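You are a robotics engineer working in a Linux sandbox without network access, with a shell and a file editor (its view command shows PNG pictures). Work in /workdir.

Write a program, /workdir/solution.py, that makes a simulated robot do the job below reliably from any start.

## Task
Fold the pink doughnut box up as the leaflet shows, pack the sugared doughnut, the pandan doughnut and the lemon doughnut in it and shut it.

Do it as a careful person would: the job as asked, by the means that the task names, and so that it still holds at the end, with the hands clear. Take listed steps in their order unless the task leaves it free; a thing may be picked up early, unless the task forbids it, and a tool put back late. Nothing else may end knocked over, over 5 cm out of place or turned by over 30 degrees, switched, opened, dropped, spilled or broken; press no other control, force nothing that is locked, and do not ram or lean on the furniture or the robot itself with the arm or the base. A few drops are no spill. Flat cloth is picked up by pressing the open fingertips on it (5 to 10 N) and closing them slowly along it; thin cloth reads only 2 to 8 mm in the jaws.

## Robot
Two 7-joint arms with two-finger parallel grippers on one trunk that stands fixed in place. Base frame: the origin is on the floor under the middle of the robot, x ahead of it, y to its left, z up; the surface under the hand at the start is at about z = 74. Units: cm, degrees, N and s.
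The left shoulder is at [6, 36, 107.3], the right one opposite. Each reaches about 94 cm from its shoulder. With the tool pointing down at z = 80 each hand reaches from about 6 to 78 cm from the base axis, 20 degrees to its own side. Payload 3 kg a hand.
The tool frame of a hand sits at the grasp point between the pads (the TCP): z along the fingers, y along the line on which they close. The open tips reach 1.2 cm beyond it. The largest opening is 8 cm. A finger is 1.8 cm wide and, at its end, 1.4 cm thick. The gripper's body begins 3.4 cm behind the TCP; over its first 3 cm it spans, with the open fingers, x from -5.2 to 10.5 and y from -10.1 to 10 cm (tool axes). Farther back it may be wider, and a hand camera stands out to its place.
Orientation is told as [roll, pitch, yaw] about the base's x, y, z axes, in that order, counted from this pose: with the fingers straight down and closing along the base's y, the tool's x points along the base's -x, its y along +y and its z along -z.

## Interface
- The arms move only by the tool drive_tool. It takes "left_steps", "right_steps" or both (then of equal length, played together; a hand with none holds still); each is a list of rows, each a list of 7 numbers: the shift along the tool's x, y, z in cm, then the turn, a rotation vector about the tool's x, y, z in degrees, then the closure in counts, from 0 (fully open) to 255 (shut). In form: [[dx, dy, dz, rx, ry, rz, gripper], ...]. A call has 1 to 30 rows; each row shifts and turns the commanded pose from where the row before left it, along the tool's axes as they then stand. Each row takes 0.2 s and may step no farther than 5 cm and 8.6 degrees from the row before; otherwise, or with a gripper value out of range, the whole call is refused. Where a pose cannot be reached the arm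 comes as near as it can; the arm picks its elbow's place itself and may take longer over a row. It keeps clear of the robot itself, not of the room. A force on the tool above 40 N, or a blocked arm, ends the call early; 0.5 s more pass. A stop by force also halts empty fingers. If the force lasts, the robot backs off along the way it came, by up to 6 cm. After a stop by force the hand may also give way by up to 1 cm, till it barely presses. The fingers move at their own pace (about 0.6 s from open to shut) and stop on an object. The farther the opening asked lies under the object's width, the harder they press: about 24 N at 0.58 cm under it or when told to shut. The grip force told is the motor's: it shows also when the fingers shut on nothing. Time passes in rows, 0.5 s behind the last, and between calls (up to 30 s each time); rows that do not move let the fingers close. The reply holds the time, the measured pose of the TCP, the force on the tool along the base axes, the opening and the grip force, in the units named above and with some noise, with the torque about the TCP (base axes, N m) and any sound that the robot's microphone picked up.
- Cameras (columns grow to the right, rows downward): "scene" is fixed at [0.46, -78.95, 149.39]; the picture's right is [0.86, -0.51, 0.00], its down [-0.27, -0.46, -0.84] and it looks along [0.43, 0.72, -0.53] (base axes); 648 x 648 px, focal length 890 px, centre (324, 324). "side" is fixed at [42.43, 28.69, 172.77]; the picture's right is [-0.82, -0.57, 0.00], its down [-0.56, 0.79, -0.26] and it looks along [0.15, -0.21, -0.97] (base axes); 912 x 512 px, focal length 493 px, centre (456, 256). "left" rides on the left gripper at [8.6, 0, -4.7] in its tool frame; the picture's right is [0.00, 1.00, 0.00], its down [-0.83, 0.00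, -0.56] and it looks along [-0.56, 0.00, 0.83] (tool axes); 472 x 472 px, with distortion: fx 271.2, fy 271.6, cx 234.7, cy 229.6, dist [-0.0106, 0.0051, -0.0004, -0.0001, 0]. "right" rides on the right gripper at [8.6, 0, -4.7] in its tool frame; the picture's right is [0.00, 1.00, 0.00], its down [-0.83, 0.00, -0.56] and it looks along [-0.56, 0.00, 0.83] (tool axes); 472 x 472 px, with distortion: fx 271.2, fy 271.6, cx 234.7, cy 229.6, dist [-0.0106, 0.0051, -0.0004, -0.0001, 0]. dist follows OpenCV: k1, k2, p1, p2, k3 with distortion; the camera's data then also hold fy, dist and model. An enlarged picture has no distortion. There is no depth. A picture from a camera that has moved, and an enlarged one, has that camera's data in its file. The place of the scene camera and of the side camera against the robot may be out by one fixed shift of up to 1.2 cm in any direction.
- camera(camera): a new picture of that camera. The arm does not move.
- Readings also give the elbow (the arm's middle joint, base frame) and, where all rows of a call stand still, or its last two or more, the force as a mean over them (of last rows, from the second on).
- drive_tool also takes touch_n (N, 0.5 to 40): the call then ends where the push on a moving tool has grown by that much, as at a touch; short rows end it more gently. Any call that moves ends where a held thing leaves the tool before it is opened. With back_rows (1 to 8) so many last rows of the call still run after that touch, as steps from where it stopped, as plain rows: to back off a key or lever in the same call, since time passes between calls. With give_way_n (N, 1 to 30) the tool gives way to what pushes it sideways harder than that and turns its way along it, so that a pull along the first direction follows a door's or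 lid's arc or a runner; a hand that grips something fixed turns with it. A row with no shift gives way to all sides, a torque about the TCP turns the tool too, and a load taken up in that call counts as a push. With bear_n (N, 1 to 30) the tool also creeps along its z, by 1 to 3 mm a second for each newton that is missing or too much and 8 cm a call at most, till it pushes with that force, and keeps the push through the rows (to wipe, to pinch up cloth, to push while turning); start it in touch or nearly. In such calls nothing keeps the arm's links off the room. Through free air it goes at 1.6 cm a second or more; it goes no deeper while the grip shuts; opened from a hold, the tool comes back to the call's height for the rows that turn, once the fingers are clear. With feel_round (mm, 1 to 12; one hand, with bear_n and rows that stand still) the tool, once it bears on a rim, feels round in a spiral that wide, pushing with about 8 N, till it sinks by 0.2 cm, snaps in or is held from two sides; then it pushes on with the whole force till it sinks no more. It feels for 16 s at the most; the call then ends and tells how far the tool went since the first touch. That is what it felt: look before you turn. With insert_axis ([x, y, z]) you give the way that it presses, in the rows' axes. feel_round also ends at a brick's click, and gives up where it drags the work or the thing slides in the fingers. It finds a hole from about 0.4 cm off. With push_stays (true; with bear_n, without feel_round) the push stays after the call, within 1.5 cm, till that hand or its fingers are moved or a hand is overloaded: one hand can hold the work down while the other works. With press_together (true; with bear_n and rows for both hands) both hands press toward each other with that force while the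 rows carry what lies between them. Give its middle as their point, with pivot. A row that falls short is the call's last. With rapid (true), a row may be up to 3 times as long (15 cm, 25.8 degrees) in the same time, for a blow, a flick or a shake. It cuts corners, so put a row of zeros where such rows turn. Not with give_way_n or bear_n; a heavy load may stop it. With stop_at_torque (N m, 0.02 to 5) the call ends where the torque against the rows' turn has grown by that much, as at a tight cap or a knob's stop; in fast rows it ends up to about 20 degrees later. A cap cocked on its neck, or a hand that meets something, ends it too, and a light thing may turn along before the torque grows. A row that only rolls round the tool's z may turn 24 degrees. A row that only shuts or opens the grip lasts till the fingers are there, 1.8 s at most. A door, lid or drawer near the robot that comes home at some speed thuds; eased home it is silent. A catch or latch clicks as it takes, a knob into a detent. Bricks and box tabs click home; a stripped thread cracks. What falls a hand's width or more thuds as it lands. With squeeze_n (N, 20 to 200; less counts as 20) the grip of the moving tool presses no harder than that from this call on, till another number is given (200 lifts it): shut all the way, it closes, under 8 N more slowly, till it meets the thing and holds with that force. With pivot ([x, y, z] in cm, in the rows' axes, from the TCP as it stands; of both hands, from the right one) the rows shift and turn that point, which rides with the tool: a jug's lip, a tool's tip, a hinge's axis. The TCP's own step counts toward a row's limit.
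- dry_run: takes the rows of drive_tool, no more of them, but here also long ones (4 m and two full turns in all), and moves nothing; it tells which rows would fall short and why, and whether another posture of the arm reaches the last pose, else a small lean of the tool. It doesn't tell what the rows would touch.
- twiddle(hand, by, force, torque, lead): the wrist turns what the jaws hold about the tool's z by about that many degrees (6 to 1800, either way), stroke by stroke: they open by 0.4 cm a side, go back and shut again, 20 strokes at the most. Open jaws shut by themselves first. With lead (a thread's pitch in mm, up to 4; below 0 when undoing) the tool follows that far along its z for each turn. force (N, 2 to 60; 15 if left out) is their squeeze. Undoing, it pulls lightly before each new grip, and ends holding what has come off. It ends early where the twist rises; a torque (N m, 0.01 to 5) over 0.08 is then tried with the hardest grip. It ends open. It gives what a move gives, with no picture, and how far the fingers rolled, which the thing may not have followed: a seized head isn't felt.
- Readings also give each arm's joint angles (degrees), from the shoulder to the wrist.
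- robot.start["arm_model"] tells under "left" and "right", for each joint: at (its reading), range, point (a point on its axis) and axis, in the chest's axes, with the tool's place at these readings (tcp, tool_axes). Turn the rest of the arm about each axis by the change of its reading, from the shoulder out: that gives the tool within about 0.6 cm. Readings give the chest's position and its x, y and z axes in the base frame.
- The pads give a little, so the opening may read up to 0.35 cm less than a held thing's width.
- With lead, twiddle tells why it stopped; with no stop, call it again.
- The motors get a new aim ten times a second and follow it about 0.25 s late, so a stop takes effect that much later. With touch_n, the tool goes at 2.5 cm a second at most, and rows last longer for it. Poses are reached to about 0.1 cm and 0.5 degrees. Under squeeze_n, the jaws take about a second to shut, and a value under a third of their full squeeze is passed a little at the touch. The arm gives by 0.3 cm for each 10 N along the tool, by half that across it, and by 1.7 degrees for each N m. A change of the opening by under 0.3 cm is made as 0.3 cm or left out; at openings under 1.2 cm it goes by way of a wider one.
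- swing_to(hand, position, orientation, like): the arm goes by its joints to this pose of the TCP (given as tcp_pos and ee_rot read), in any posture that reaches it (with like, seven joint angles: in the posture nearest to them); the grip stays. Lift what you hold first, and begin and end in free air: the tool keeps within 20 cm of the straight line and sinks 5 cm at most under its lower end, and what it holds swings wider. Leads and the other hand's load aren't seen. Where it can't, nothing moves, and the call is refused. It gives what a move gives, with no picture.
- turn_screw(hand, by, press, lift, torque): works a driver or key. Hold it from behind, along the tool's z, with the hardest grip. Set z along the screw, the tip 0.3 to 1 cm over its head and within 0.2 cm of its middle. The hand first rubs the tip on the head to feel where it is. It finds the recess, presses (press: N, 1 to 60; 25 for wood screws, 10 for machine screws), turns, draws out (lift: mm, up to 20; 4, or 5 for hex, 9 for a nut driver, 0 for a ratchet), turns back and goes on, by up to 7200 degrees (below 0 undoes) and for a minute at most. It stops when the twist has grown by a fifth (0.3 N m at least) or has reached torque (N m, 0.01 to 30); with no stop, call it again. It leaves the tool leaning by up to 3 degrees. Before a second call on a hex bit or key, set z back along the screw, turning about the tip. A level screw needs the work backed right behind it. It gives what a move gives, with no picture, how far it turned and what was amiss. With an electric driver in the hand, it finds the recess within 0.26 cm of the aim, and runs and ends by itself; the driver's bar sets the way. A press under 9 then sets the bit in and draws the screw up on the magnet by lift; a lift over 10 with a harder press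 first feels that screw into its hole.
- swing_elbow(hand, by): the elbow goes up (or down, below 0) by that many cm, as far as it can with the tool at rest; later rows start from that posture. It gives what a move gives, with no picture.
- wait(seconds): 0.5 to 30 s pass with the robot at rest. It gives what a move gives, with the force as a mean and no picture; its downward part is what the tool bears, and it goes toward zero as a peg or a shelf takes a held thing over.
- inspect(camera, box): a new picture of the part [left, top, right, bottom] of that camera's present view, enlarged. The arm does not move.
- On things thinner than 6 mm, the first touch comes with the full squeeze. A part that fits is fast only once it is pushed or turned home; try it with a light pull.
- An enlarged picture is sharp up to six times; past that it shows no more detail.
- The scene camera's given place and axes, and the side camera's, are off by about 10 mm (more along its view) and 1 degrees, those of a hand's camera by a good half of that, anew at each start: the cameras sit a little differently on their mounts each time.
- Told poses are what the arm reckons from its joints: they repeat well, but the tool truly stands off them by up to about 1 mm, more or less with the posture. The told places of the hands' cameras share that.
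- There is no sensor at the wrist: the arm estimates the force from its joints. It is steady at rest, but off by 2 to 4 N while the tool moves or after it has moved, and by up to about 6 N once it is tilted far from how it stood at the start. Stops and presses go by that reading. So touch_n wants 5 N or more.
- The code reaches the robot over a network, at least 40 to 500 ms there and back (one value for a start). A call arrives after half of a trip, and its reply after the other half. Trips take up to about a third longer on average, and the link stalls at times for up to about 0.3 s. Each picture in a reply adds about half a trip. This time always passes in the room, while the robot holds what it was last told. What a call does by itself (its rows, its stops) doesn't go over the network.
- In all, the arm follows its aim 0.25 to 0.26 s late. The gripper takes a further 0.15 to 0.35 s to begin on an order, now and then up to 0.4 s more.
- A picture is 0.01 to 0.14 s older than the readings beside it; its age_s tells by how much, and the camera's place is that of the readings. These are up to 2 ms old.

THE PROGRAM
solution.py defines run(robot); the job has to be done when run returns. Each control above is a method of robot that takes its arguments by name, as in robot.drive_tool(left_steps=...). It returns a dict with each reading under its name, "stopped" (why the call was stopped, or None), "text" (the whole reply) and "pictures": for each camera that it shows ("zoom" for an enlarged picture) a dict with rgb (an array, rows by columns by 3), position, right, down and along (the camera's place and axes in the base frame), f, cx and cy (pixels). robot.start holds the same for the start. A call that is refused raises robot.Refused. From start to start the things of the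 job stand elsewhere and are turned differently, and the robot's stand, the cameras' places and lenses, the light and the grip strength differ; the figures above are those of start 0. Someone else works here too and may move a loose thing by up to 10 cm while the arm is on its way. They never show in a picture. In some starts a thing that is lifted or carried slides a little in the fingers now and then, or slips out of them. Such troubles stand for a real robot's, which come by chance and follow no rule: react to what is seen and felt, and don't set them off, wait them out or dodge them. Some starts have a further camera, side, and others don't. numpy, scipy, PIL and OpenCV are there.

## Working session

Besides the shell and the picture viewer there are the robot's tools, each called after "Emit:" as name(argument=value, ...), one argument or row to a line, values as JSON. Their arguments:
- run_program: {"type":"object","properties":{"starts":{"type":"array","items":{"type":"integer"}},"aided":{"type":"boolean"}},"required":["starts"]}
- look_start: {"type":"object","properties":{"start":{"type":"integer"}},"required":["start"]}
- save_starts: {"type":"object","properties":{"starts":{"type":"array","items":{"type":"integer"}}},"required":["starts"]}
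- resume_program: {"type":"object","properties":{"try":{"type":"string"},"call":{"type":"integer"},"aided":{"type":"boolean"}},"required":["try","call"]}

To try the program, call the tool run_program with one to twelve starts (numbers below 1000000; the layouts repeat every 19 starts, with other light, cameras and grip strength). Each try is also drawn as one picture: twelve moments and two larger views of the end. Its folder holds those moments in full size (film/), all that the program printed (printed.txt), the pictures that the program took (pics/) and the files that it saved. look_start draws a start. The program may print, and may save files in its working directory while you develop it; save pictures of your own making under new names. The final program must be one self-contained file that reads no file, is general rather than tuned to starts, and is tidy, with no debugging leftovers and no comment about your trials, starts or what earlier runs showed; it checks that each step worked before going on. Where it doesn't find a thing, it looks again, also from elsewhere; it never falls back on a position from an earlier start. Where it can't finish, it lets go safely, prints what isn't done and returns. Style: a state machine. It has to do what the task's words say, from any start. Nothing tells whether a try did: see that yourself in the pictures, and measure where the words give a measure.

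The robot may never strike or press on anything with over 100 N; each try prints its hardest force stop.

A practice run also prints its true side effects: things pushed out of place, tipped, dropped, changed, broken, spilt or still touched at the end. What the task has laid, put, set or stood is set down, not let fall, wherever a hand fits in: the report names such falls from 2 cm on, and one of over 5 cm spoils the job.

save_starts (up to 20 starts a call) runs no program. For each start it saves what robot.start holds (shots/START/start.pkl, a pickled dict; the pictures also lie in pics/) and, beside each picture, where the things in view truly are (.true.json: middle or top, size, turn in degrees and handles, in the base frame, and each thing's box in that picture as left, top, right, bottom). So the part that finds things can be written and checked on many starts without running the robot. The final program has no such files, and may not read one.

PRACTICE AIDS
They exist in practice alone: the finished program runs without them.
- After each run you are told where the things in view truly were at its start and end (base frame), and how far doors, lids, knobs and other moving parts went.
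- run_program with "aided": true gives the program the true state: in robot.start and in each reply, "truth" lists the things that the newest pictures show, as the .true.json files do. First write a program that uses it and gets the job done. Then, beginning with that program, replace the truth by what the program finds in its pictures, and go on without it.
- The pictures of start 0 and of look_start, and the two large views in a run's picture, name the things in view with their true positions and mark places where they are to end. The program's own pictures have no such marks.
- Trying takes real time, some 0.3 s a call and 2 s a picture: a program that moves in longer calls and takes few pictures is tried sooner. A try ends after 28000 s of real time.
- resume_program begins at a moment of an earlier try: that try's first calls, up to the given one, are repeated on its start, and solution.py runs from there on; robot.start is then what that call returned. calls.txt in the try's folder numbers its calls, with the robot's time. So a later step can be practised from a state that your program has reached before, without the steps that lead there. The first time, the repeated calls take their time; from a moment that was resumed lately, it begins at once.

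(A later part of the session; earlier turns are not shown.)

Emit:
run_program(
  starts=[5],
  aided=true,
)

```text
start 5: the program ran to its end; ended at 110 s after 29 calls; force stops 0; side effects: donut box is still touched; donut box lid is still touched; picture: runs/014_start5/film.png
truly, at the start (base frame, cm): pink doughnut box middle [43.1, 25.9, 74.1], turned -90.0 degrees; sugared doughnut middle [41.5, -21.7, 76.3], turned -46.0 degrees; pink doughnut box inside top [43.5, 25.9, 74.3], turned -90.0 degrees; pandan doughnut middle [47.8, -15.5, 76.3], turned -46.0 degrees; lemon doughnut middle [54.1, -9.4, 76.3], turned -46.0 degrees; pink doughnut box front wall middle [34.2, 25.8, 74.1], turned to 0.0 degrees (shut 90.0, open 0.0); pink doughnut box back wall middle [52.0, 25.9, 74.1], turned to -0.0 degrees (shut 90.0, open 0.0); pink doughnut box left outer wall middle [43.0, 40.0, 74.1], turned to -0.0 degrees (shut 90.0, open 0.0); serving board middle [47.8, -15.5, 74.6], turned -46.0 degrees; pink doughnut box left front ear middle [34.3, 38.8, 74.1], turned to -0.0 degrees (shut 90.0, open 0.0); pink doughnut box left back ear middle [51.8, 38.9, 74.1], turned to 0.0 degrees (shut 90.0, open 0.0); pink doughnut box left wall top middle [43.0, 43.5, 74.1], turned to 0.0 degrees (shut 90.0, open 0.0); pink doughnut box right outer wall middle [43.2, 11.8, 74.1], turned to -0.0 degrees (shut 90.0, open 0.0); pink doughnut box left inner wall middle [43.0, 47.1, 74.1], turned to 0.0 degrees (shut 90.0, open 0.0); pink doughnut box right front ear middle [34.4, 12.8, 74.1], turned to -0.0 degrees (shut 90.0, open 0.0); pink doughnut box lid middle [60.7, 25.9, 74.1], turned to -0.0 degrees (shut 90.0, open 0.0)
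truly, at the end (base frame, cm): pink doughnut box middle [44.0, 26.0, 74.2], turned -87.0 degrees; sugared doughnut middle [41.5, -21.7, 76.3], turned -46.0 degrees; pink doughnut box inside top [44.4, 26.0, 74.3], turned -87.0 degrees; pandan doughnut middle [47.8, -15.5, 76.3], turned -46.0 degrees; lemon doughnut middle [54.1, -9.4, 76.3], turned -46.0 degrees; pink doughnut box front wall middle [38.2, 25.7, 77.4], turned to 86.8 degrees (shut 90.0, open 0.0); pink doughnut box left back ear middle [52.1, 39.4, 74.2], turned to 0.1 degrees (shut 90.0, open 0.0); pink doughnut box back wall middle [52.9, 26.4, 74.1], turned to 0.0 degrees (shut 90.0, open 0.0); pink doughnut box left lid wing middle [61.1, 38.9, 74.2], turned to 0.1 degrees (shut 90.0, open 0.0); pink doughnut box lid middle [61.7, 26.8, 74.1], turned to 0.0 degrees (shut 90.0, open 0.0); pink doughnut box right front ear middle [37.6, 13.0, 77.2], turned to -30.0 degrees (shut 90.0, open 0.0); pink doughnut box left outer wall middle [43.3, 40.0, 74.2], turned to 0.1 degrees (shut 90.0, open 0.0); pink doughnut box left wall top middle [43.2, 43.6, 74.2], turned to -0.0 degrees (shut 90.0, open 0.0); pink doughnut box left front ear middle [36.3, 38.3, 77.2], turned to -30.0 degrees (shut 90.0, open 0.0); pink doughnut box right outer wall middle [44.7, 11.9, 74.2], turned to 0.0 degrees (shut 90.0, open 0.0); pink doughnut box left inner wall middle [43.0, 47.1, 74.2], turned to -0.0 degrees (shut 90.0, open 0.0)
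truly, parts that move: pink doughnut box front wall turns from 90 (shut) to 0 (open) degrees: 0 at the start, 0 to 151.3 on the way, 86.8 at the end; pink doughnut box back wall turns from 90 (shut) to 0 (open) degrees: -0 at the start, -0 to 8.2 on the way, 0 at the end; pink doughnut box left outer wall turns from 90 (shut) to 0 (open) degrees: -0 at the start, -0 to 1.3 on the way, 0.1 at the end; pink doughnut box left front ear turns from 90 (shut) to 0 (open) degrees: -0 at the start, -41.3 to -0 on the way, -30 at the end; pink doughnut box left back ear turns from 90 (shut) to 0 (open) degrees: 0 at the start, 0 to 0.1 on the way, 0.1 at the end; pink doughnut box left wall top turns from 90 (shut) to 0 (open) degrees: 0 at the start, 0 to 0 on the way, -0 at the end; pink doughnut box right outer wall turns from 90 (shut) to 0 (open) degrees: -0 at the start, -0 to 0.6 on the way, 0 at the end; pink doughnut box left inner wall turns from 90 (shut) to 0 (open) degrees: 0 at the start, 0 to 0 on the way, -0 at the end
```

```bash
cd /workdir && D=$(ls -d runs/* | tail -1); cat $D/log.txt
```

```text
press t=7.6 L(-6.99,10.00,1.76)e(0.01,-0.00,0.66)F(-1,-4,19) R(3.06,-14.12,12.05)e(0.06,-0.12,0.05)F(2,-1,0) box(0.0,0.0,0.2)y-90.0t0 |    
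push t=12.4 R(3.09,-13.32,1.28)e(0.09,-0.59,0.08)F(3,-10,5) box(0.0,0.0,0.2)y-90.0t0 |    
arc 8 t=14.1 R(3.13,-13.16,1.97)e(0.13,-0.51,-0.07)F(3,-7,-2) box(0.0,0.2,0.3)y-89.0t2 | back=2 front=1   
arc 16 t=15.8 R(3.15,-12.97,2.64)e(0.15,-0.51,-0.17)F(2,-9,-2) box(0.0,0.3,0.5)y-89.0t4 | back=4 front=2   
arc 24 t=17.5 R(3.18,-12.82,3.36)e(0.18,-0.65,-0.18)F(4,-10,-2) box(0.0,0.3,0.7)y-89.0t5 | back=5 front=4 Louter=1   
arc 32 t=19.1 R(3.14,-12.59,4.02)e(0.14,-0.81,-0.20)F(6,-13,-1) box(0.0,0.4,0.8)y-89.0t7 | back=7 front=6 Louter=1   
arc 40 t=20.8 R(3.22,-12.25,4.66)e(0.22,-0.95,-0.18)F(6,-16,0) box(0.0,0.6,0.9)y-89.0t8 | back=8 front=9 Louter=1   
arc 48 t=22.6 R(3.30,-11.67,5.20)e(0.30,-0.92,-0.18)F(8,-17,2) box(-0.1,1.0,1.0)y-88.0t8 | back=8 front=13 Louter=1   
arc 56 t=24.2 R(3.25,-10.68,5.81)e(0.25,-0.56,-0.03)F(7,-10,2) box(-0.2,1.1,0.3)y-87.0t2 | back=2 front=37 Louter=1 Router=1   
arc 64 t=25.9 R(3.16,-9.88,6.29)e(0.16,-0.44,0.09)F(7,-8,2) box(-0.2,1.0,0.1)y-87.0t0 | front=50 Louter=1 Router=1   
to 90 t=27.9 R(3.02,-7.39,6.60)e(0.02,-0.27,0.15)F(3,-5,4) box(-0.2,1.0,0.1)y-87.0t0 | front=76 Louter=1 Router=1   
back 30 t=31.2 R(3.06,-13.01,4.72)e(0.06,-0.09,0.07)F(3,-2,2) box(-0.1,1.0,0.2)y-87.0t0 | front=37 Louter=1   
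to 110 t=35.5 R(2.84,-5.56,6.46)e(-0.16,-0.31,0.32)F(-3,-4,3) box(-0.1,1.0,0.1)y-87.0t0 | front=95 Louter=1 Router=1   
back 30 t=39.6 R(3.06,-13.00,4.74)e(0.06,-0.08,0.09)F(-0,-1,-2) box(-0.1,1.0,0.2)y-87.0t0 | front=47 Louter=1   
to 130 t=44.7 R(2.93,-3.77,5.59)e(-0.07,-0.08,0.36)F(-1,-3,5) box(-0.1,1.0,0.1)y-87.0t0 | front=118 Louter=1 Router=0   
back 35 t=49.4 R(3.05,-12.61,5.11)e(0.05,-0.17,0.07)F(-1,-1,2) box(-0.1,0.9,0.2)y-87.0t0 | front=59 Louter=1   
to 150 t=55.1 R(2.94,-2.66,4.47)e(-0.06,-0.13,0.62)F(0,-1,10) box(-0.1,0.9,0.1)y-87.0t0 | front=137 LfrontE=-4 RfrontE=-4   
back 55 t=59.8 R(3.07,-10.49,6.05)e(0.07,-0.13,0.05)F(-1,0,2) box(-0.1,0.9,0.2)y-87.0t0 | front=71 LfrontE=-1 RfrontE=-1   
to 160 t=64.9 R(2.93,-2.30,3.98)e(-0.07,-0.16,0.95)F(5,-5,18) box(-0.1,0.9,0.1)y-87.0t0 | front=144 LfrontE=-17 RfrontE=-17   
back 65 t=69.6 R(3.02,-9.39,6.23)e(0.02,-0.08,0.09)F(-1,1,-1) box(-0.1,0.9,0.2)y-87.0t0 | front=78 LfrontE=-8 RfrontE=-8   
to 165 t=74.5 R(2.91,-2.20,3.70)e(-0.09,-0.19,1.10)F(7,-8,23) box(-0.1,0.9,0.1)y-87.0t0 | front=147 LfrontE=-27 RfrontE=-27   
back 70 t=79.2 R(3.02,-8.97,6.15)e(0.02,-0.16,0.01)F(-0,1,1) box(-0.1,0.9,0.2)y-87.0t0 | front=83 LfrontE=-14 RfrontE=-14   
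to 170 t=84.1 R(2.91,-2.04,3.39)e(-0.09,-0.13,1.24)F(8,-6,24) box(-0.1,0.9,0.1)y-87.0t0 | front=151 LfrontE=-41 RfrontE=-41   
back 75 t=88.8 R(3.07,-8.52,6.34)e(0.07,-0.14,0.07)F(-0,1,1) box(-0.1,0.9,0.2)y-87.0t0 | front=87 LfrontE=-30 RfrontE=-30   
wait t=109.7 R(3.07,-8.50,6.33)e(0.07,-0.12,0.06)F(-0,1,1) box(-0.1,0.9,0.2)y-87.0t0 | front=87 LfrontE=-30 RfrontE=-30   
```

```bash
cd /workdir && ls && cat lib1.py && ls runs && ls runs/014_start5 runs/014_start5/pics | head -60
```

```text
lib0.py
lib1.py
mont.py
pics
rect.py
runs
shots
solution.py
start0
import numpy as np, json, time
from scipy.spatial.transform import Rotation as Rot
np.set_printoptions(precision=2,suppress=True,linewidth=200)
R0=np.diag([-1.,1,-1])
def rpy2R(r): return Rot.from_euler('xyz',r,degrees=True).as_matrix()@R0
def R2rpy(R): return Rot.from_matrix(R@R0.T).as_euler('xyz',degrees=True)
def Rx(a): return Rot.from_euler('x',a,degrees=True).as_matrix()
def Ry(a): return Rot.from_euler('y',a,degrees=True).as_matrix()
def Rz(a): return Rot.from_euler('z',a,degrees=True).as_matrix()
LOG=open('log.txt','w')
def log(*a): print(*a,file=LOG,flush=True)
SH={'pink doughnut box ':'','right ':'R','left ':'L',' wall':'',' ear':'E','lid wing':'wing','wall top':'top',' flap':''}
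def short(n):
    for a,b in SH.items(): n=n.replace(a,b)
    return n
class Bot:
    def __init__(s,robot):
        s.r=robot; s.last=robot.start
        s.grip={h:int(round(255*(1-s.last[h+'_grip_width']/8))) for h in ('left','right')}
        s.cmd={h:s.pose(h) for h in ('left','right')}
        s.setbox()
    def truth(s): return {t['name']:t for t in s.last.get('truth',[])}
    def setbox(s):
        t=s.truth().get('pink doughnut box')
        if t: s.c=np.array([t['centre'][0],t['centre'][1],74.]); s.B=Rz(t['yaw'])
    def W(s,p): return s.c+s.B@np.array(p,float)
    def L(s,p): return s.B.T@(np.array(p,float)-s.c)
    def pose(s,h): return np.array(s.last[h+'_tcp_pos'],float), rpy2R(s.last[h+'_ee_rot'])
    def state(s,tag='',hands=None):
        hands=hands or getattr(s,'show',('left','right'))
        t=s.truth(); b=t.get('pink doughnut box',{})
        a=' '.join(f"{short(n)}={x['now']:.0f}" for n,x in sorted(t.items()) if 'now' in x and abs(x['now'])>=0.5)
        f=lambda v,k:','.join(f'{x:.{k}f}' for x in v)
        hs=' '.join(f"{h[0].upper()}({f(s.L(s.pose(h)[0]),2)})e({f(s.B.T@(s.pose(h)[0]-s.cmd[h][0]),2)})F({f(s.B.T@s.last[h+'_wrist_force'],0)})" for h in hands)
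        log(f"{tag} t={s.last['clock']} {hs} box({f(s.L(b['centre']),1) if b else ''})y{b.get('yaw')}t{b.get('tilt')} | {a}", (s.last['stopped'] or '')[:110], ' '.join(l for l in s.last['text'].split('\n') if ':' not in l[:48] and not l.startswith('stopped'))[:200], ' '.join(f'{k}:{v}' for k,v in s.last.items() if 'sound' in k or 'hear' in k))
    def rows(s,h,way,n):
        p,R=s.cmd[h]; out=[]
        for w,k in zip(way,n):
            q,Q=np.array(w[0],float),w[1]
            if len(w)>2: s.grip[h]=w[2]
            rv=Rot.from_matrix(R.T@Q).as_rotvec(); d=(q-p)/k
            for i in range(k):
                out.append(list(R.T@d)+list(np.degrees(rv/k))+[s.grip[h]])
                R=R@Rot.from_rotvec(rv/k).as_matrix()
            p=q;R=Q
        s.cmd[h]=(p,R)
        return [[float(x) for x in r] for r in out]
    def counts(s,h,way,step,turn):
        p,R=s.cmd[h]; n=[]
        for w in way:
            q,Q=np.array(w[0],float),w[1]
            n.append(max(1,int(np.ceil(max(np.linalg.norm(q-p)/step,np.degrees(Rot.from_matrix(R.T@Q).magnitude())/turn)))))
            p,R=q,Q
        return n
    def go(s,left=None,right=None,step=4.,turn=8.,tag=None,**kw):
        ways={h:w for h,w in (('left',left),('right',right)) if w}
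        n=np.max([s.counts(h,w,step,turn) for h,w in ways.items()],0)
        rows={h:s.rows(h,w,n) for h,w in ways.items()}
        for i in range(0,n.sum(),30):
            s.last=s.r.drive_tool(**{h+'_steps':r[i:i+30] for h,r in rows.items()},**kw)
            if s.last['stopped']:
                for h in s.cmd: s.cmd[h]=s.pose(h)
                break
        if tag is not None: s.state(tag)
        return s.last
    def wait(s,t,tag='wait'):
        s.last=s.r.wait(seconds=t); s.state(tag)
    def pic(s,c): return s.r.camera(camera=c)
def sind(a): return np.sin(np.radians(a))
def cosd(a): return np.cos(np.radians(a))
def G(w): return int(round(255*(1-w/8)))
def tool(b,z,y):
    z=np.array(z,float); z/=np.linalg.norm(z); y=np.array(y,float); y-=z*(y@z); y/=np.linalg.norm(y)
    return b.B@np.column_stack([np.cross(y,z),y,z])
def at(b,p,R,off=(0,0,0),g=None):
    q=b.W(p)-R@np.array(off,float)
    return (q,R) if g is None else (q,R,g)
def zoom(b,cam,P,half=40):
    p,R=b.pose(cam); c=p+R@np.array([8.6,0,-4.7]); d=R.T@(b.W(P)-c)
    z=d@[-0.563,0,0.826]; u=234.7+271*d[1]/z; v=229.6+271*(d@[-0.826,0,-0.563])/z
    u=np.clip(u,half,471-half); v=np.clip(v,half,471-half)
    return b.r.inspect(camera=cam,box=[int(u-half),int(v-half),int(u+half),int(v+half)])
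002_start0
003_start0
004_start0
005_start0
006_start5
007_start5
008_start5
009_start5
010_start5
011_start5
012_start5
013_start5
014_start5
runs/014_start5:
calls.txt
film
film.png
log.txt
pics
printed.txt
solution.py

runs/014_start5/pics:
000_left.json
000_left.png
000_right.json
000_right.png
000_scene.json
000_scene.png
000_side.json
000_side.png
041_scene.json
041_scene.png
```

```bash
cd /workdir && tail -n 80 solution.py && cat runs/014_start5/log.txt | cut -c1-260 | tail -n 70
```

```text
        if t: s.c=np.array([t['centre'][0],t['centre'][1],74.]); s.B=Rz(t['yaw'])
    def W(s,p): return s.c+s.B@np.array(p,float)
    def L(s,p): return s.B.T@(np.array(p,float)-s.c)
    def pose(s,h): return np.array(s.last[h+'_tcp_pos'],float), rpy2R(s.last[h+'_ee_rot'])
    def state(s,tag='',hands=None):
        hands=hands or getattr(s,'show',('left','right'))
        t=s.truth(); b=t.get('pink doughnut box',{})
        a=' '.join(f"{short(n)}={x['now']:.0f}" for n,x in sorted(t.items()) if 'now' in x and abs(x['now'])>=0.5)
        f=lambda v,k:','.join(f'{x:.{k}f}' for x in v)
        hs=' '.join(f"{h[0].upper()}({f(s.L(s.pose(h)[0]),2)})e({f(s.B.T@(s.pose(h)[0]-s.cmd[h][0]),2)})F({f(s.B.T@s.last[h+'_wrist_force'],0)})" for h in hands)
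        log(f"{tag} t={s.last['clock']} {hs} box({f(s.L(b['centre']),1) if b else ''})y{b.get('yaw')}t{b.get('tilt')} | {a}", (s.last['stopped'] or '')[:110], ' '.join(l for l in s.last['text'].split('\n') if ':' not in l[:48] and not l.startswith('stopped'))[:200], ' '.join(f'{k}:{v}' for k,v in s.last.items() if 'sound' in k or 'hear' in k))
    def rows(s,h,way,n):
        p,R=s.cmd[h]; out=[]
        for w,k in zip(way,n):
            q,Q=np.array(w[0],float),w[1]
            if len(w)>2: s.grip[h]=w[2]
            rv=Rot.from_matrix(R.T@Q).as_rotvec(); d=(q-p)/k
            for i in range(k):
                out.append(list(R.T@d)+list(np.degrees(rv/k))+[s.grip[h]])
                R=R@Rot.from_rotvec(rv/k).as_matrix()
            p=q;R=Q
        s.cmd[h]=(p,R)
        return [[float(x) for x in r] for r in out]
    def counts(s,h,way,step,turn):
        p,R=s.cmd[h]; n=[]
        for w in way:
            q,Q=np.array(w[0],float),w[1]
            n.append(max(1,int(np.ceil(max(np.linalg.norm(q-p)/step,np.degrees(Rot.from_matrix(R.T@Q).magnitude())/turn)))))
            p,R=q,Q
        return n
    def go(s,left=None,right=None,step=4.,turn=8.,tag=None,**kw):
        ways={h:w for h,w in (('left',left),('right',right)) if w}
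        n=np.max([s.counts(h,w,step,turn) for h,w in ways.items()],0)
        rows={h:s.rows(h,w,n) for h,w in ways.items()}
        for i in range(0,n.sum(),30):
            s.last=s.r.drive_tool(**{h+'_steps':r[i:i+30] for h,r in rows.items()},**kw)
            if s.last['stopped']:
                for h in s.cmd: s.cmd[h]=s.pose(h)
                break
        if tag is not None: s.state(tag)
        return s.last
    def wait(s,t,tag='wait'):
        s.last=s.r.wait(seconds=t); s.state(tag)
    def pic(s,c): return s.r.camera(camera=c)
def sind(a): return np.sin(np.radians(a))
def cosd(a): return np.cos(np.radians(a))
def G(w): return int(round(255*(1-w/8)))
def tool(b,z,y):
    z=np.array(z,float); z/=np.linalg.norm(z); y=np.array(y,float); y-=z*(y@z); y/=np.linalg.norm(y)
    return b.B@np.column_stack([np.cross(y,z),y,z])
def at(b,p,R,off=(0,0,0),g=None):
    q=b.W(p)-R@np.array(off,float)
    return (q,R) if g is None else (q,R,g)
def zoom(b,cam,P,half=40):
    p,R=b.pose(cam); c=p+R@np.array([8.6,0,-4.7]); d=R.T@(b.W(P)-c)
    z=d@[-0.563,0,0.826]; u=234.7+271*d[1]/z; v=229.6+271*(d@[-0.826,0,-0.563])/z
    u=np.clip(u,half,471-half); v=np.clip(v,half,471-half)
    return b.r.inspect(camera=cam,box=[int(u-half),int(v-half),int(u+half),int(v+half)])
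def run(robot):
    b=Bot(robot); W=b.W
    RL=tool(b,[sind(30),0,-cosd(30)],[0,1,0])
    RR=tool(b,[0,0,-1],[0,-1,0])
    X=3
    b.go(left=[(W([-7,10,10]),RL,0)],right=[(W([X,-14,12]),RR,255)])
    b.go(left=[(W([-7,10,2.5]),RL)])
    b.go(left=[(W([-7,10,1.1]),RL)]*3,step=0.3,tag='press')
    b.show=('right',)
    off=(0,-1.38,1.25); i0=0.8
    b.go(right=[at(b,[X,-12.7,1],RR,off)])
    b.go(right=[at(b,[X,-12.7,-0.05],RR,off)]*2+[at(b,[X,-12.15+i0,-0.05],RR,off)]*2,step=0.3,tag='push')
    def arc(a,r): return at(b,[X,-5.65-r*cosd(a),r*sind(a)],RR,off)
    for a0 in range(0,64,8):
        b.go(right=[arc(a,6.5-i0-a*0.003) for a in a0+np.arange(1,5)*2],tag=f'arc {a0+8}')
    cur=64
    for top in (90,110,130,150,160,165,170):
        b.go(right=[arc(a,5.2) for a in np.arange(cur+5,top+1,5)],step=1,tag=f'to {top}')
        cur=max(30,top-95)
        b.go(right=[arc(a,5.2 if a>70 else 5.2+(70-a)*0.04) for a in np.arange(top-5,cur-1,-5)],step=1,tag=f'back {cur}')
    b.wait(20)
    b.pic('scene')
press t=7.6 L(-6.99,10.00,1.76)e(0.01,-0.00,0.66)F(-1,-4,19) R(3.06,-14.12,12.05)e(0.06,-0.12,0.05)F(2,-1,0) box(0.0,0.0,0.2)y-90.0t0 |    
push t=12.4 R(3.09,-13.32,1.28)e(0.09,-0.59,0.08)F(3,-10,5) box(0.0,0.0,0.2)y-90.0t0 |    
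arc 8 t=14.1 R(3.13,-13.16,1.97)e(0.13,-0.51,-0.07)F(3,-7,-2) box(0.0,0.2,0.3)y-89.0t2 | back=2 front=1   
arc 16 t=15.8 R(3.15,-12.97,2.64)e(0.15,-0.51,-0.17)F(2,-9,-2) box(0.0,0.3,0.5)y-89.0t4 | back=4 front=2   
arc 24 t=17.5 R(3.18,-12.82,3.36)e(0.18,-0.65,-0.18)F(4,-10,-2) box(0.0,0.3,0.7)y-89.0t5 | back=5 front=4 Louter=1   
arc 32 t=19.1 R(3.14,-12.59,4.02)e(0.14,-0.81,-0.20)F(6,-13,-1) box(0.0,0.4,0.8)y-89.0t7 | back=7 front=6 Louter=1   
arc 40 t=20.8 R(3.22,-12.25,4.66)e(0.22,-0.95,-0.18)F(6,-16,0) box(0.0,0.6,0.9)y-89.0t8 | back=8 front=9 Louter=1   
arc 48 t=22.6 R(3.30,-11.67,5.20)e(0.30,-0.92,-0.18)F(8,-17,2) box(-0.1,1.0,1.0)y-88.0t8 | back=8 front=13 Louter=1   
arc 56 t=24.2 R(3.25,-10.68,5.81)e(0.25,-0.56,-0.03)F(7,-10,2) box(-0.2,1.1,0.3)y-87.0t2 | back=2 front=37 Louter=1 Router=1   
arc 64 t=25.9 R(3.16,-9.88,6.29)e(0.16,-0.44,0.09)F(7,-8,2) box(-0.2,1.0,0.1)y-87.0t0 | front=50 Louter=1 Router=1   
to 90 t=27.9 R(3.02,-7.39,6.60)e(0.02,-0.27,0.15)F(3,-5,4) box(-0.2,1.0,0.1)y-87.0t0 | front=76 Louter=1 Router=1   
back 30 t=31.2 R(3.06,-13.01,4.72)e(0.06,-0.09,0.07)F(3,-2,2) box(-0.1,1.0,0.2)y-87.0t0 | front=37 Louter=1   
to 110 t=35.5 R(2.84,-5.56,6.46)e(-0.16,-0.31,0.32)F(-3,-4,3) box(-0.1,1.0,0.1)y-87.0t0 | front=95 Louter=1 Router=1   
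back 30 t=39.6 R(3.06,-13.00,4.74)e(0.06,-0.08,0.09)F(-0,-1,-2) box(-0.1,1.0,0.2)y-87.0t0 | front=47 Louter=1   
to 130 t=44.7 R(2.93,-3.77,5.59)e(-0.07,-0.08,0.36)F(-1,-3,5) box(-0.1,1.0,0.1)y-87.0t0 | front=118 Louter=1 Router=0   
back 35 t=49.4 R(3.05,-12.61,5.11)e(0.05,-0.17,0.07)F(-1,-1,2) box(-0.1,0.9,0.2)y-87.0t0 | front=59 Louter=1   
to 150 t=55.1 R(2.94,-2.66,4.47)e(-0.06,-0.13,0.62)F(0,-1,10) box(-0.1,0.9,0.1)y-87.0t0 | front=137 LfrontE=-4 RfrontE=-4   
back 55 t=59.8 R(3.07,-10.49,6.05)e(0.07,-0.13,0.05)F(-1,0,2) box(-0.1,0.9,0.2)y-87.0t0 | front=71 LfrontE=-1 RfrontE=-1   
to 160 t=64.9 R(2.93,-2.30,3.98)e(-0.07,-0.16,0.95)F(5,-5,18) box(-0.1,0.9,0.1)y-87.0t0 | front=144 LfrontE=-17 RfrontE=-17   
back 65 t=69.6 R(3.02,-9.39,6.23)e(0.02,-0.08,0.09)F(-1,1,-1) box(-0.1,0.9,0.2)y-87.0t0 | front=78 LfrontE=-8 RfrontE=-8   
to 165 t=74.5 R(2.91,-2.20,3.70)e(-0.09,-0.19,1.10)F(7,-8,23) box(-0.1,0.9,0.1)y-87.0t0 | front=147 LfrontE=-27 RfrontE=-27   
back 70 t=79.2 R(3.02,-8.97,6.15)e(0.02,-0.16,0.01)F(-0,1,1) box(-0.1,0.9,0.2)y-87.0t0 | front=83 LfrontE=-14 RfrontE=-14   
to 170 t=84.1 R(2.91,-2.04,3.39)e(-0.09,-0.13,1.24)F(8,-6,24) box(-0.1,0.9,0.1)y-87.0t0 | front=151 LfrontE=-41 RfrontE=-41   
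back 75 t=88.8 R(3.07,-8.52,6.34)e(0.07,-0.14,0.07)F(-0,1,1) box(-0.1,0.9,0.2)y-87.0t0 | front=87 LfrontE=-30 RfrontE=-30   
wait t=109.7 R(3.07,-8.50,6.33)e(0.07,-0.12,0.06)F(-0,1,1) box(-0.1,0.9,0.2)y-87.0t0 | front=87 LfrontE=-30 RfrontE=-30   
```

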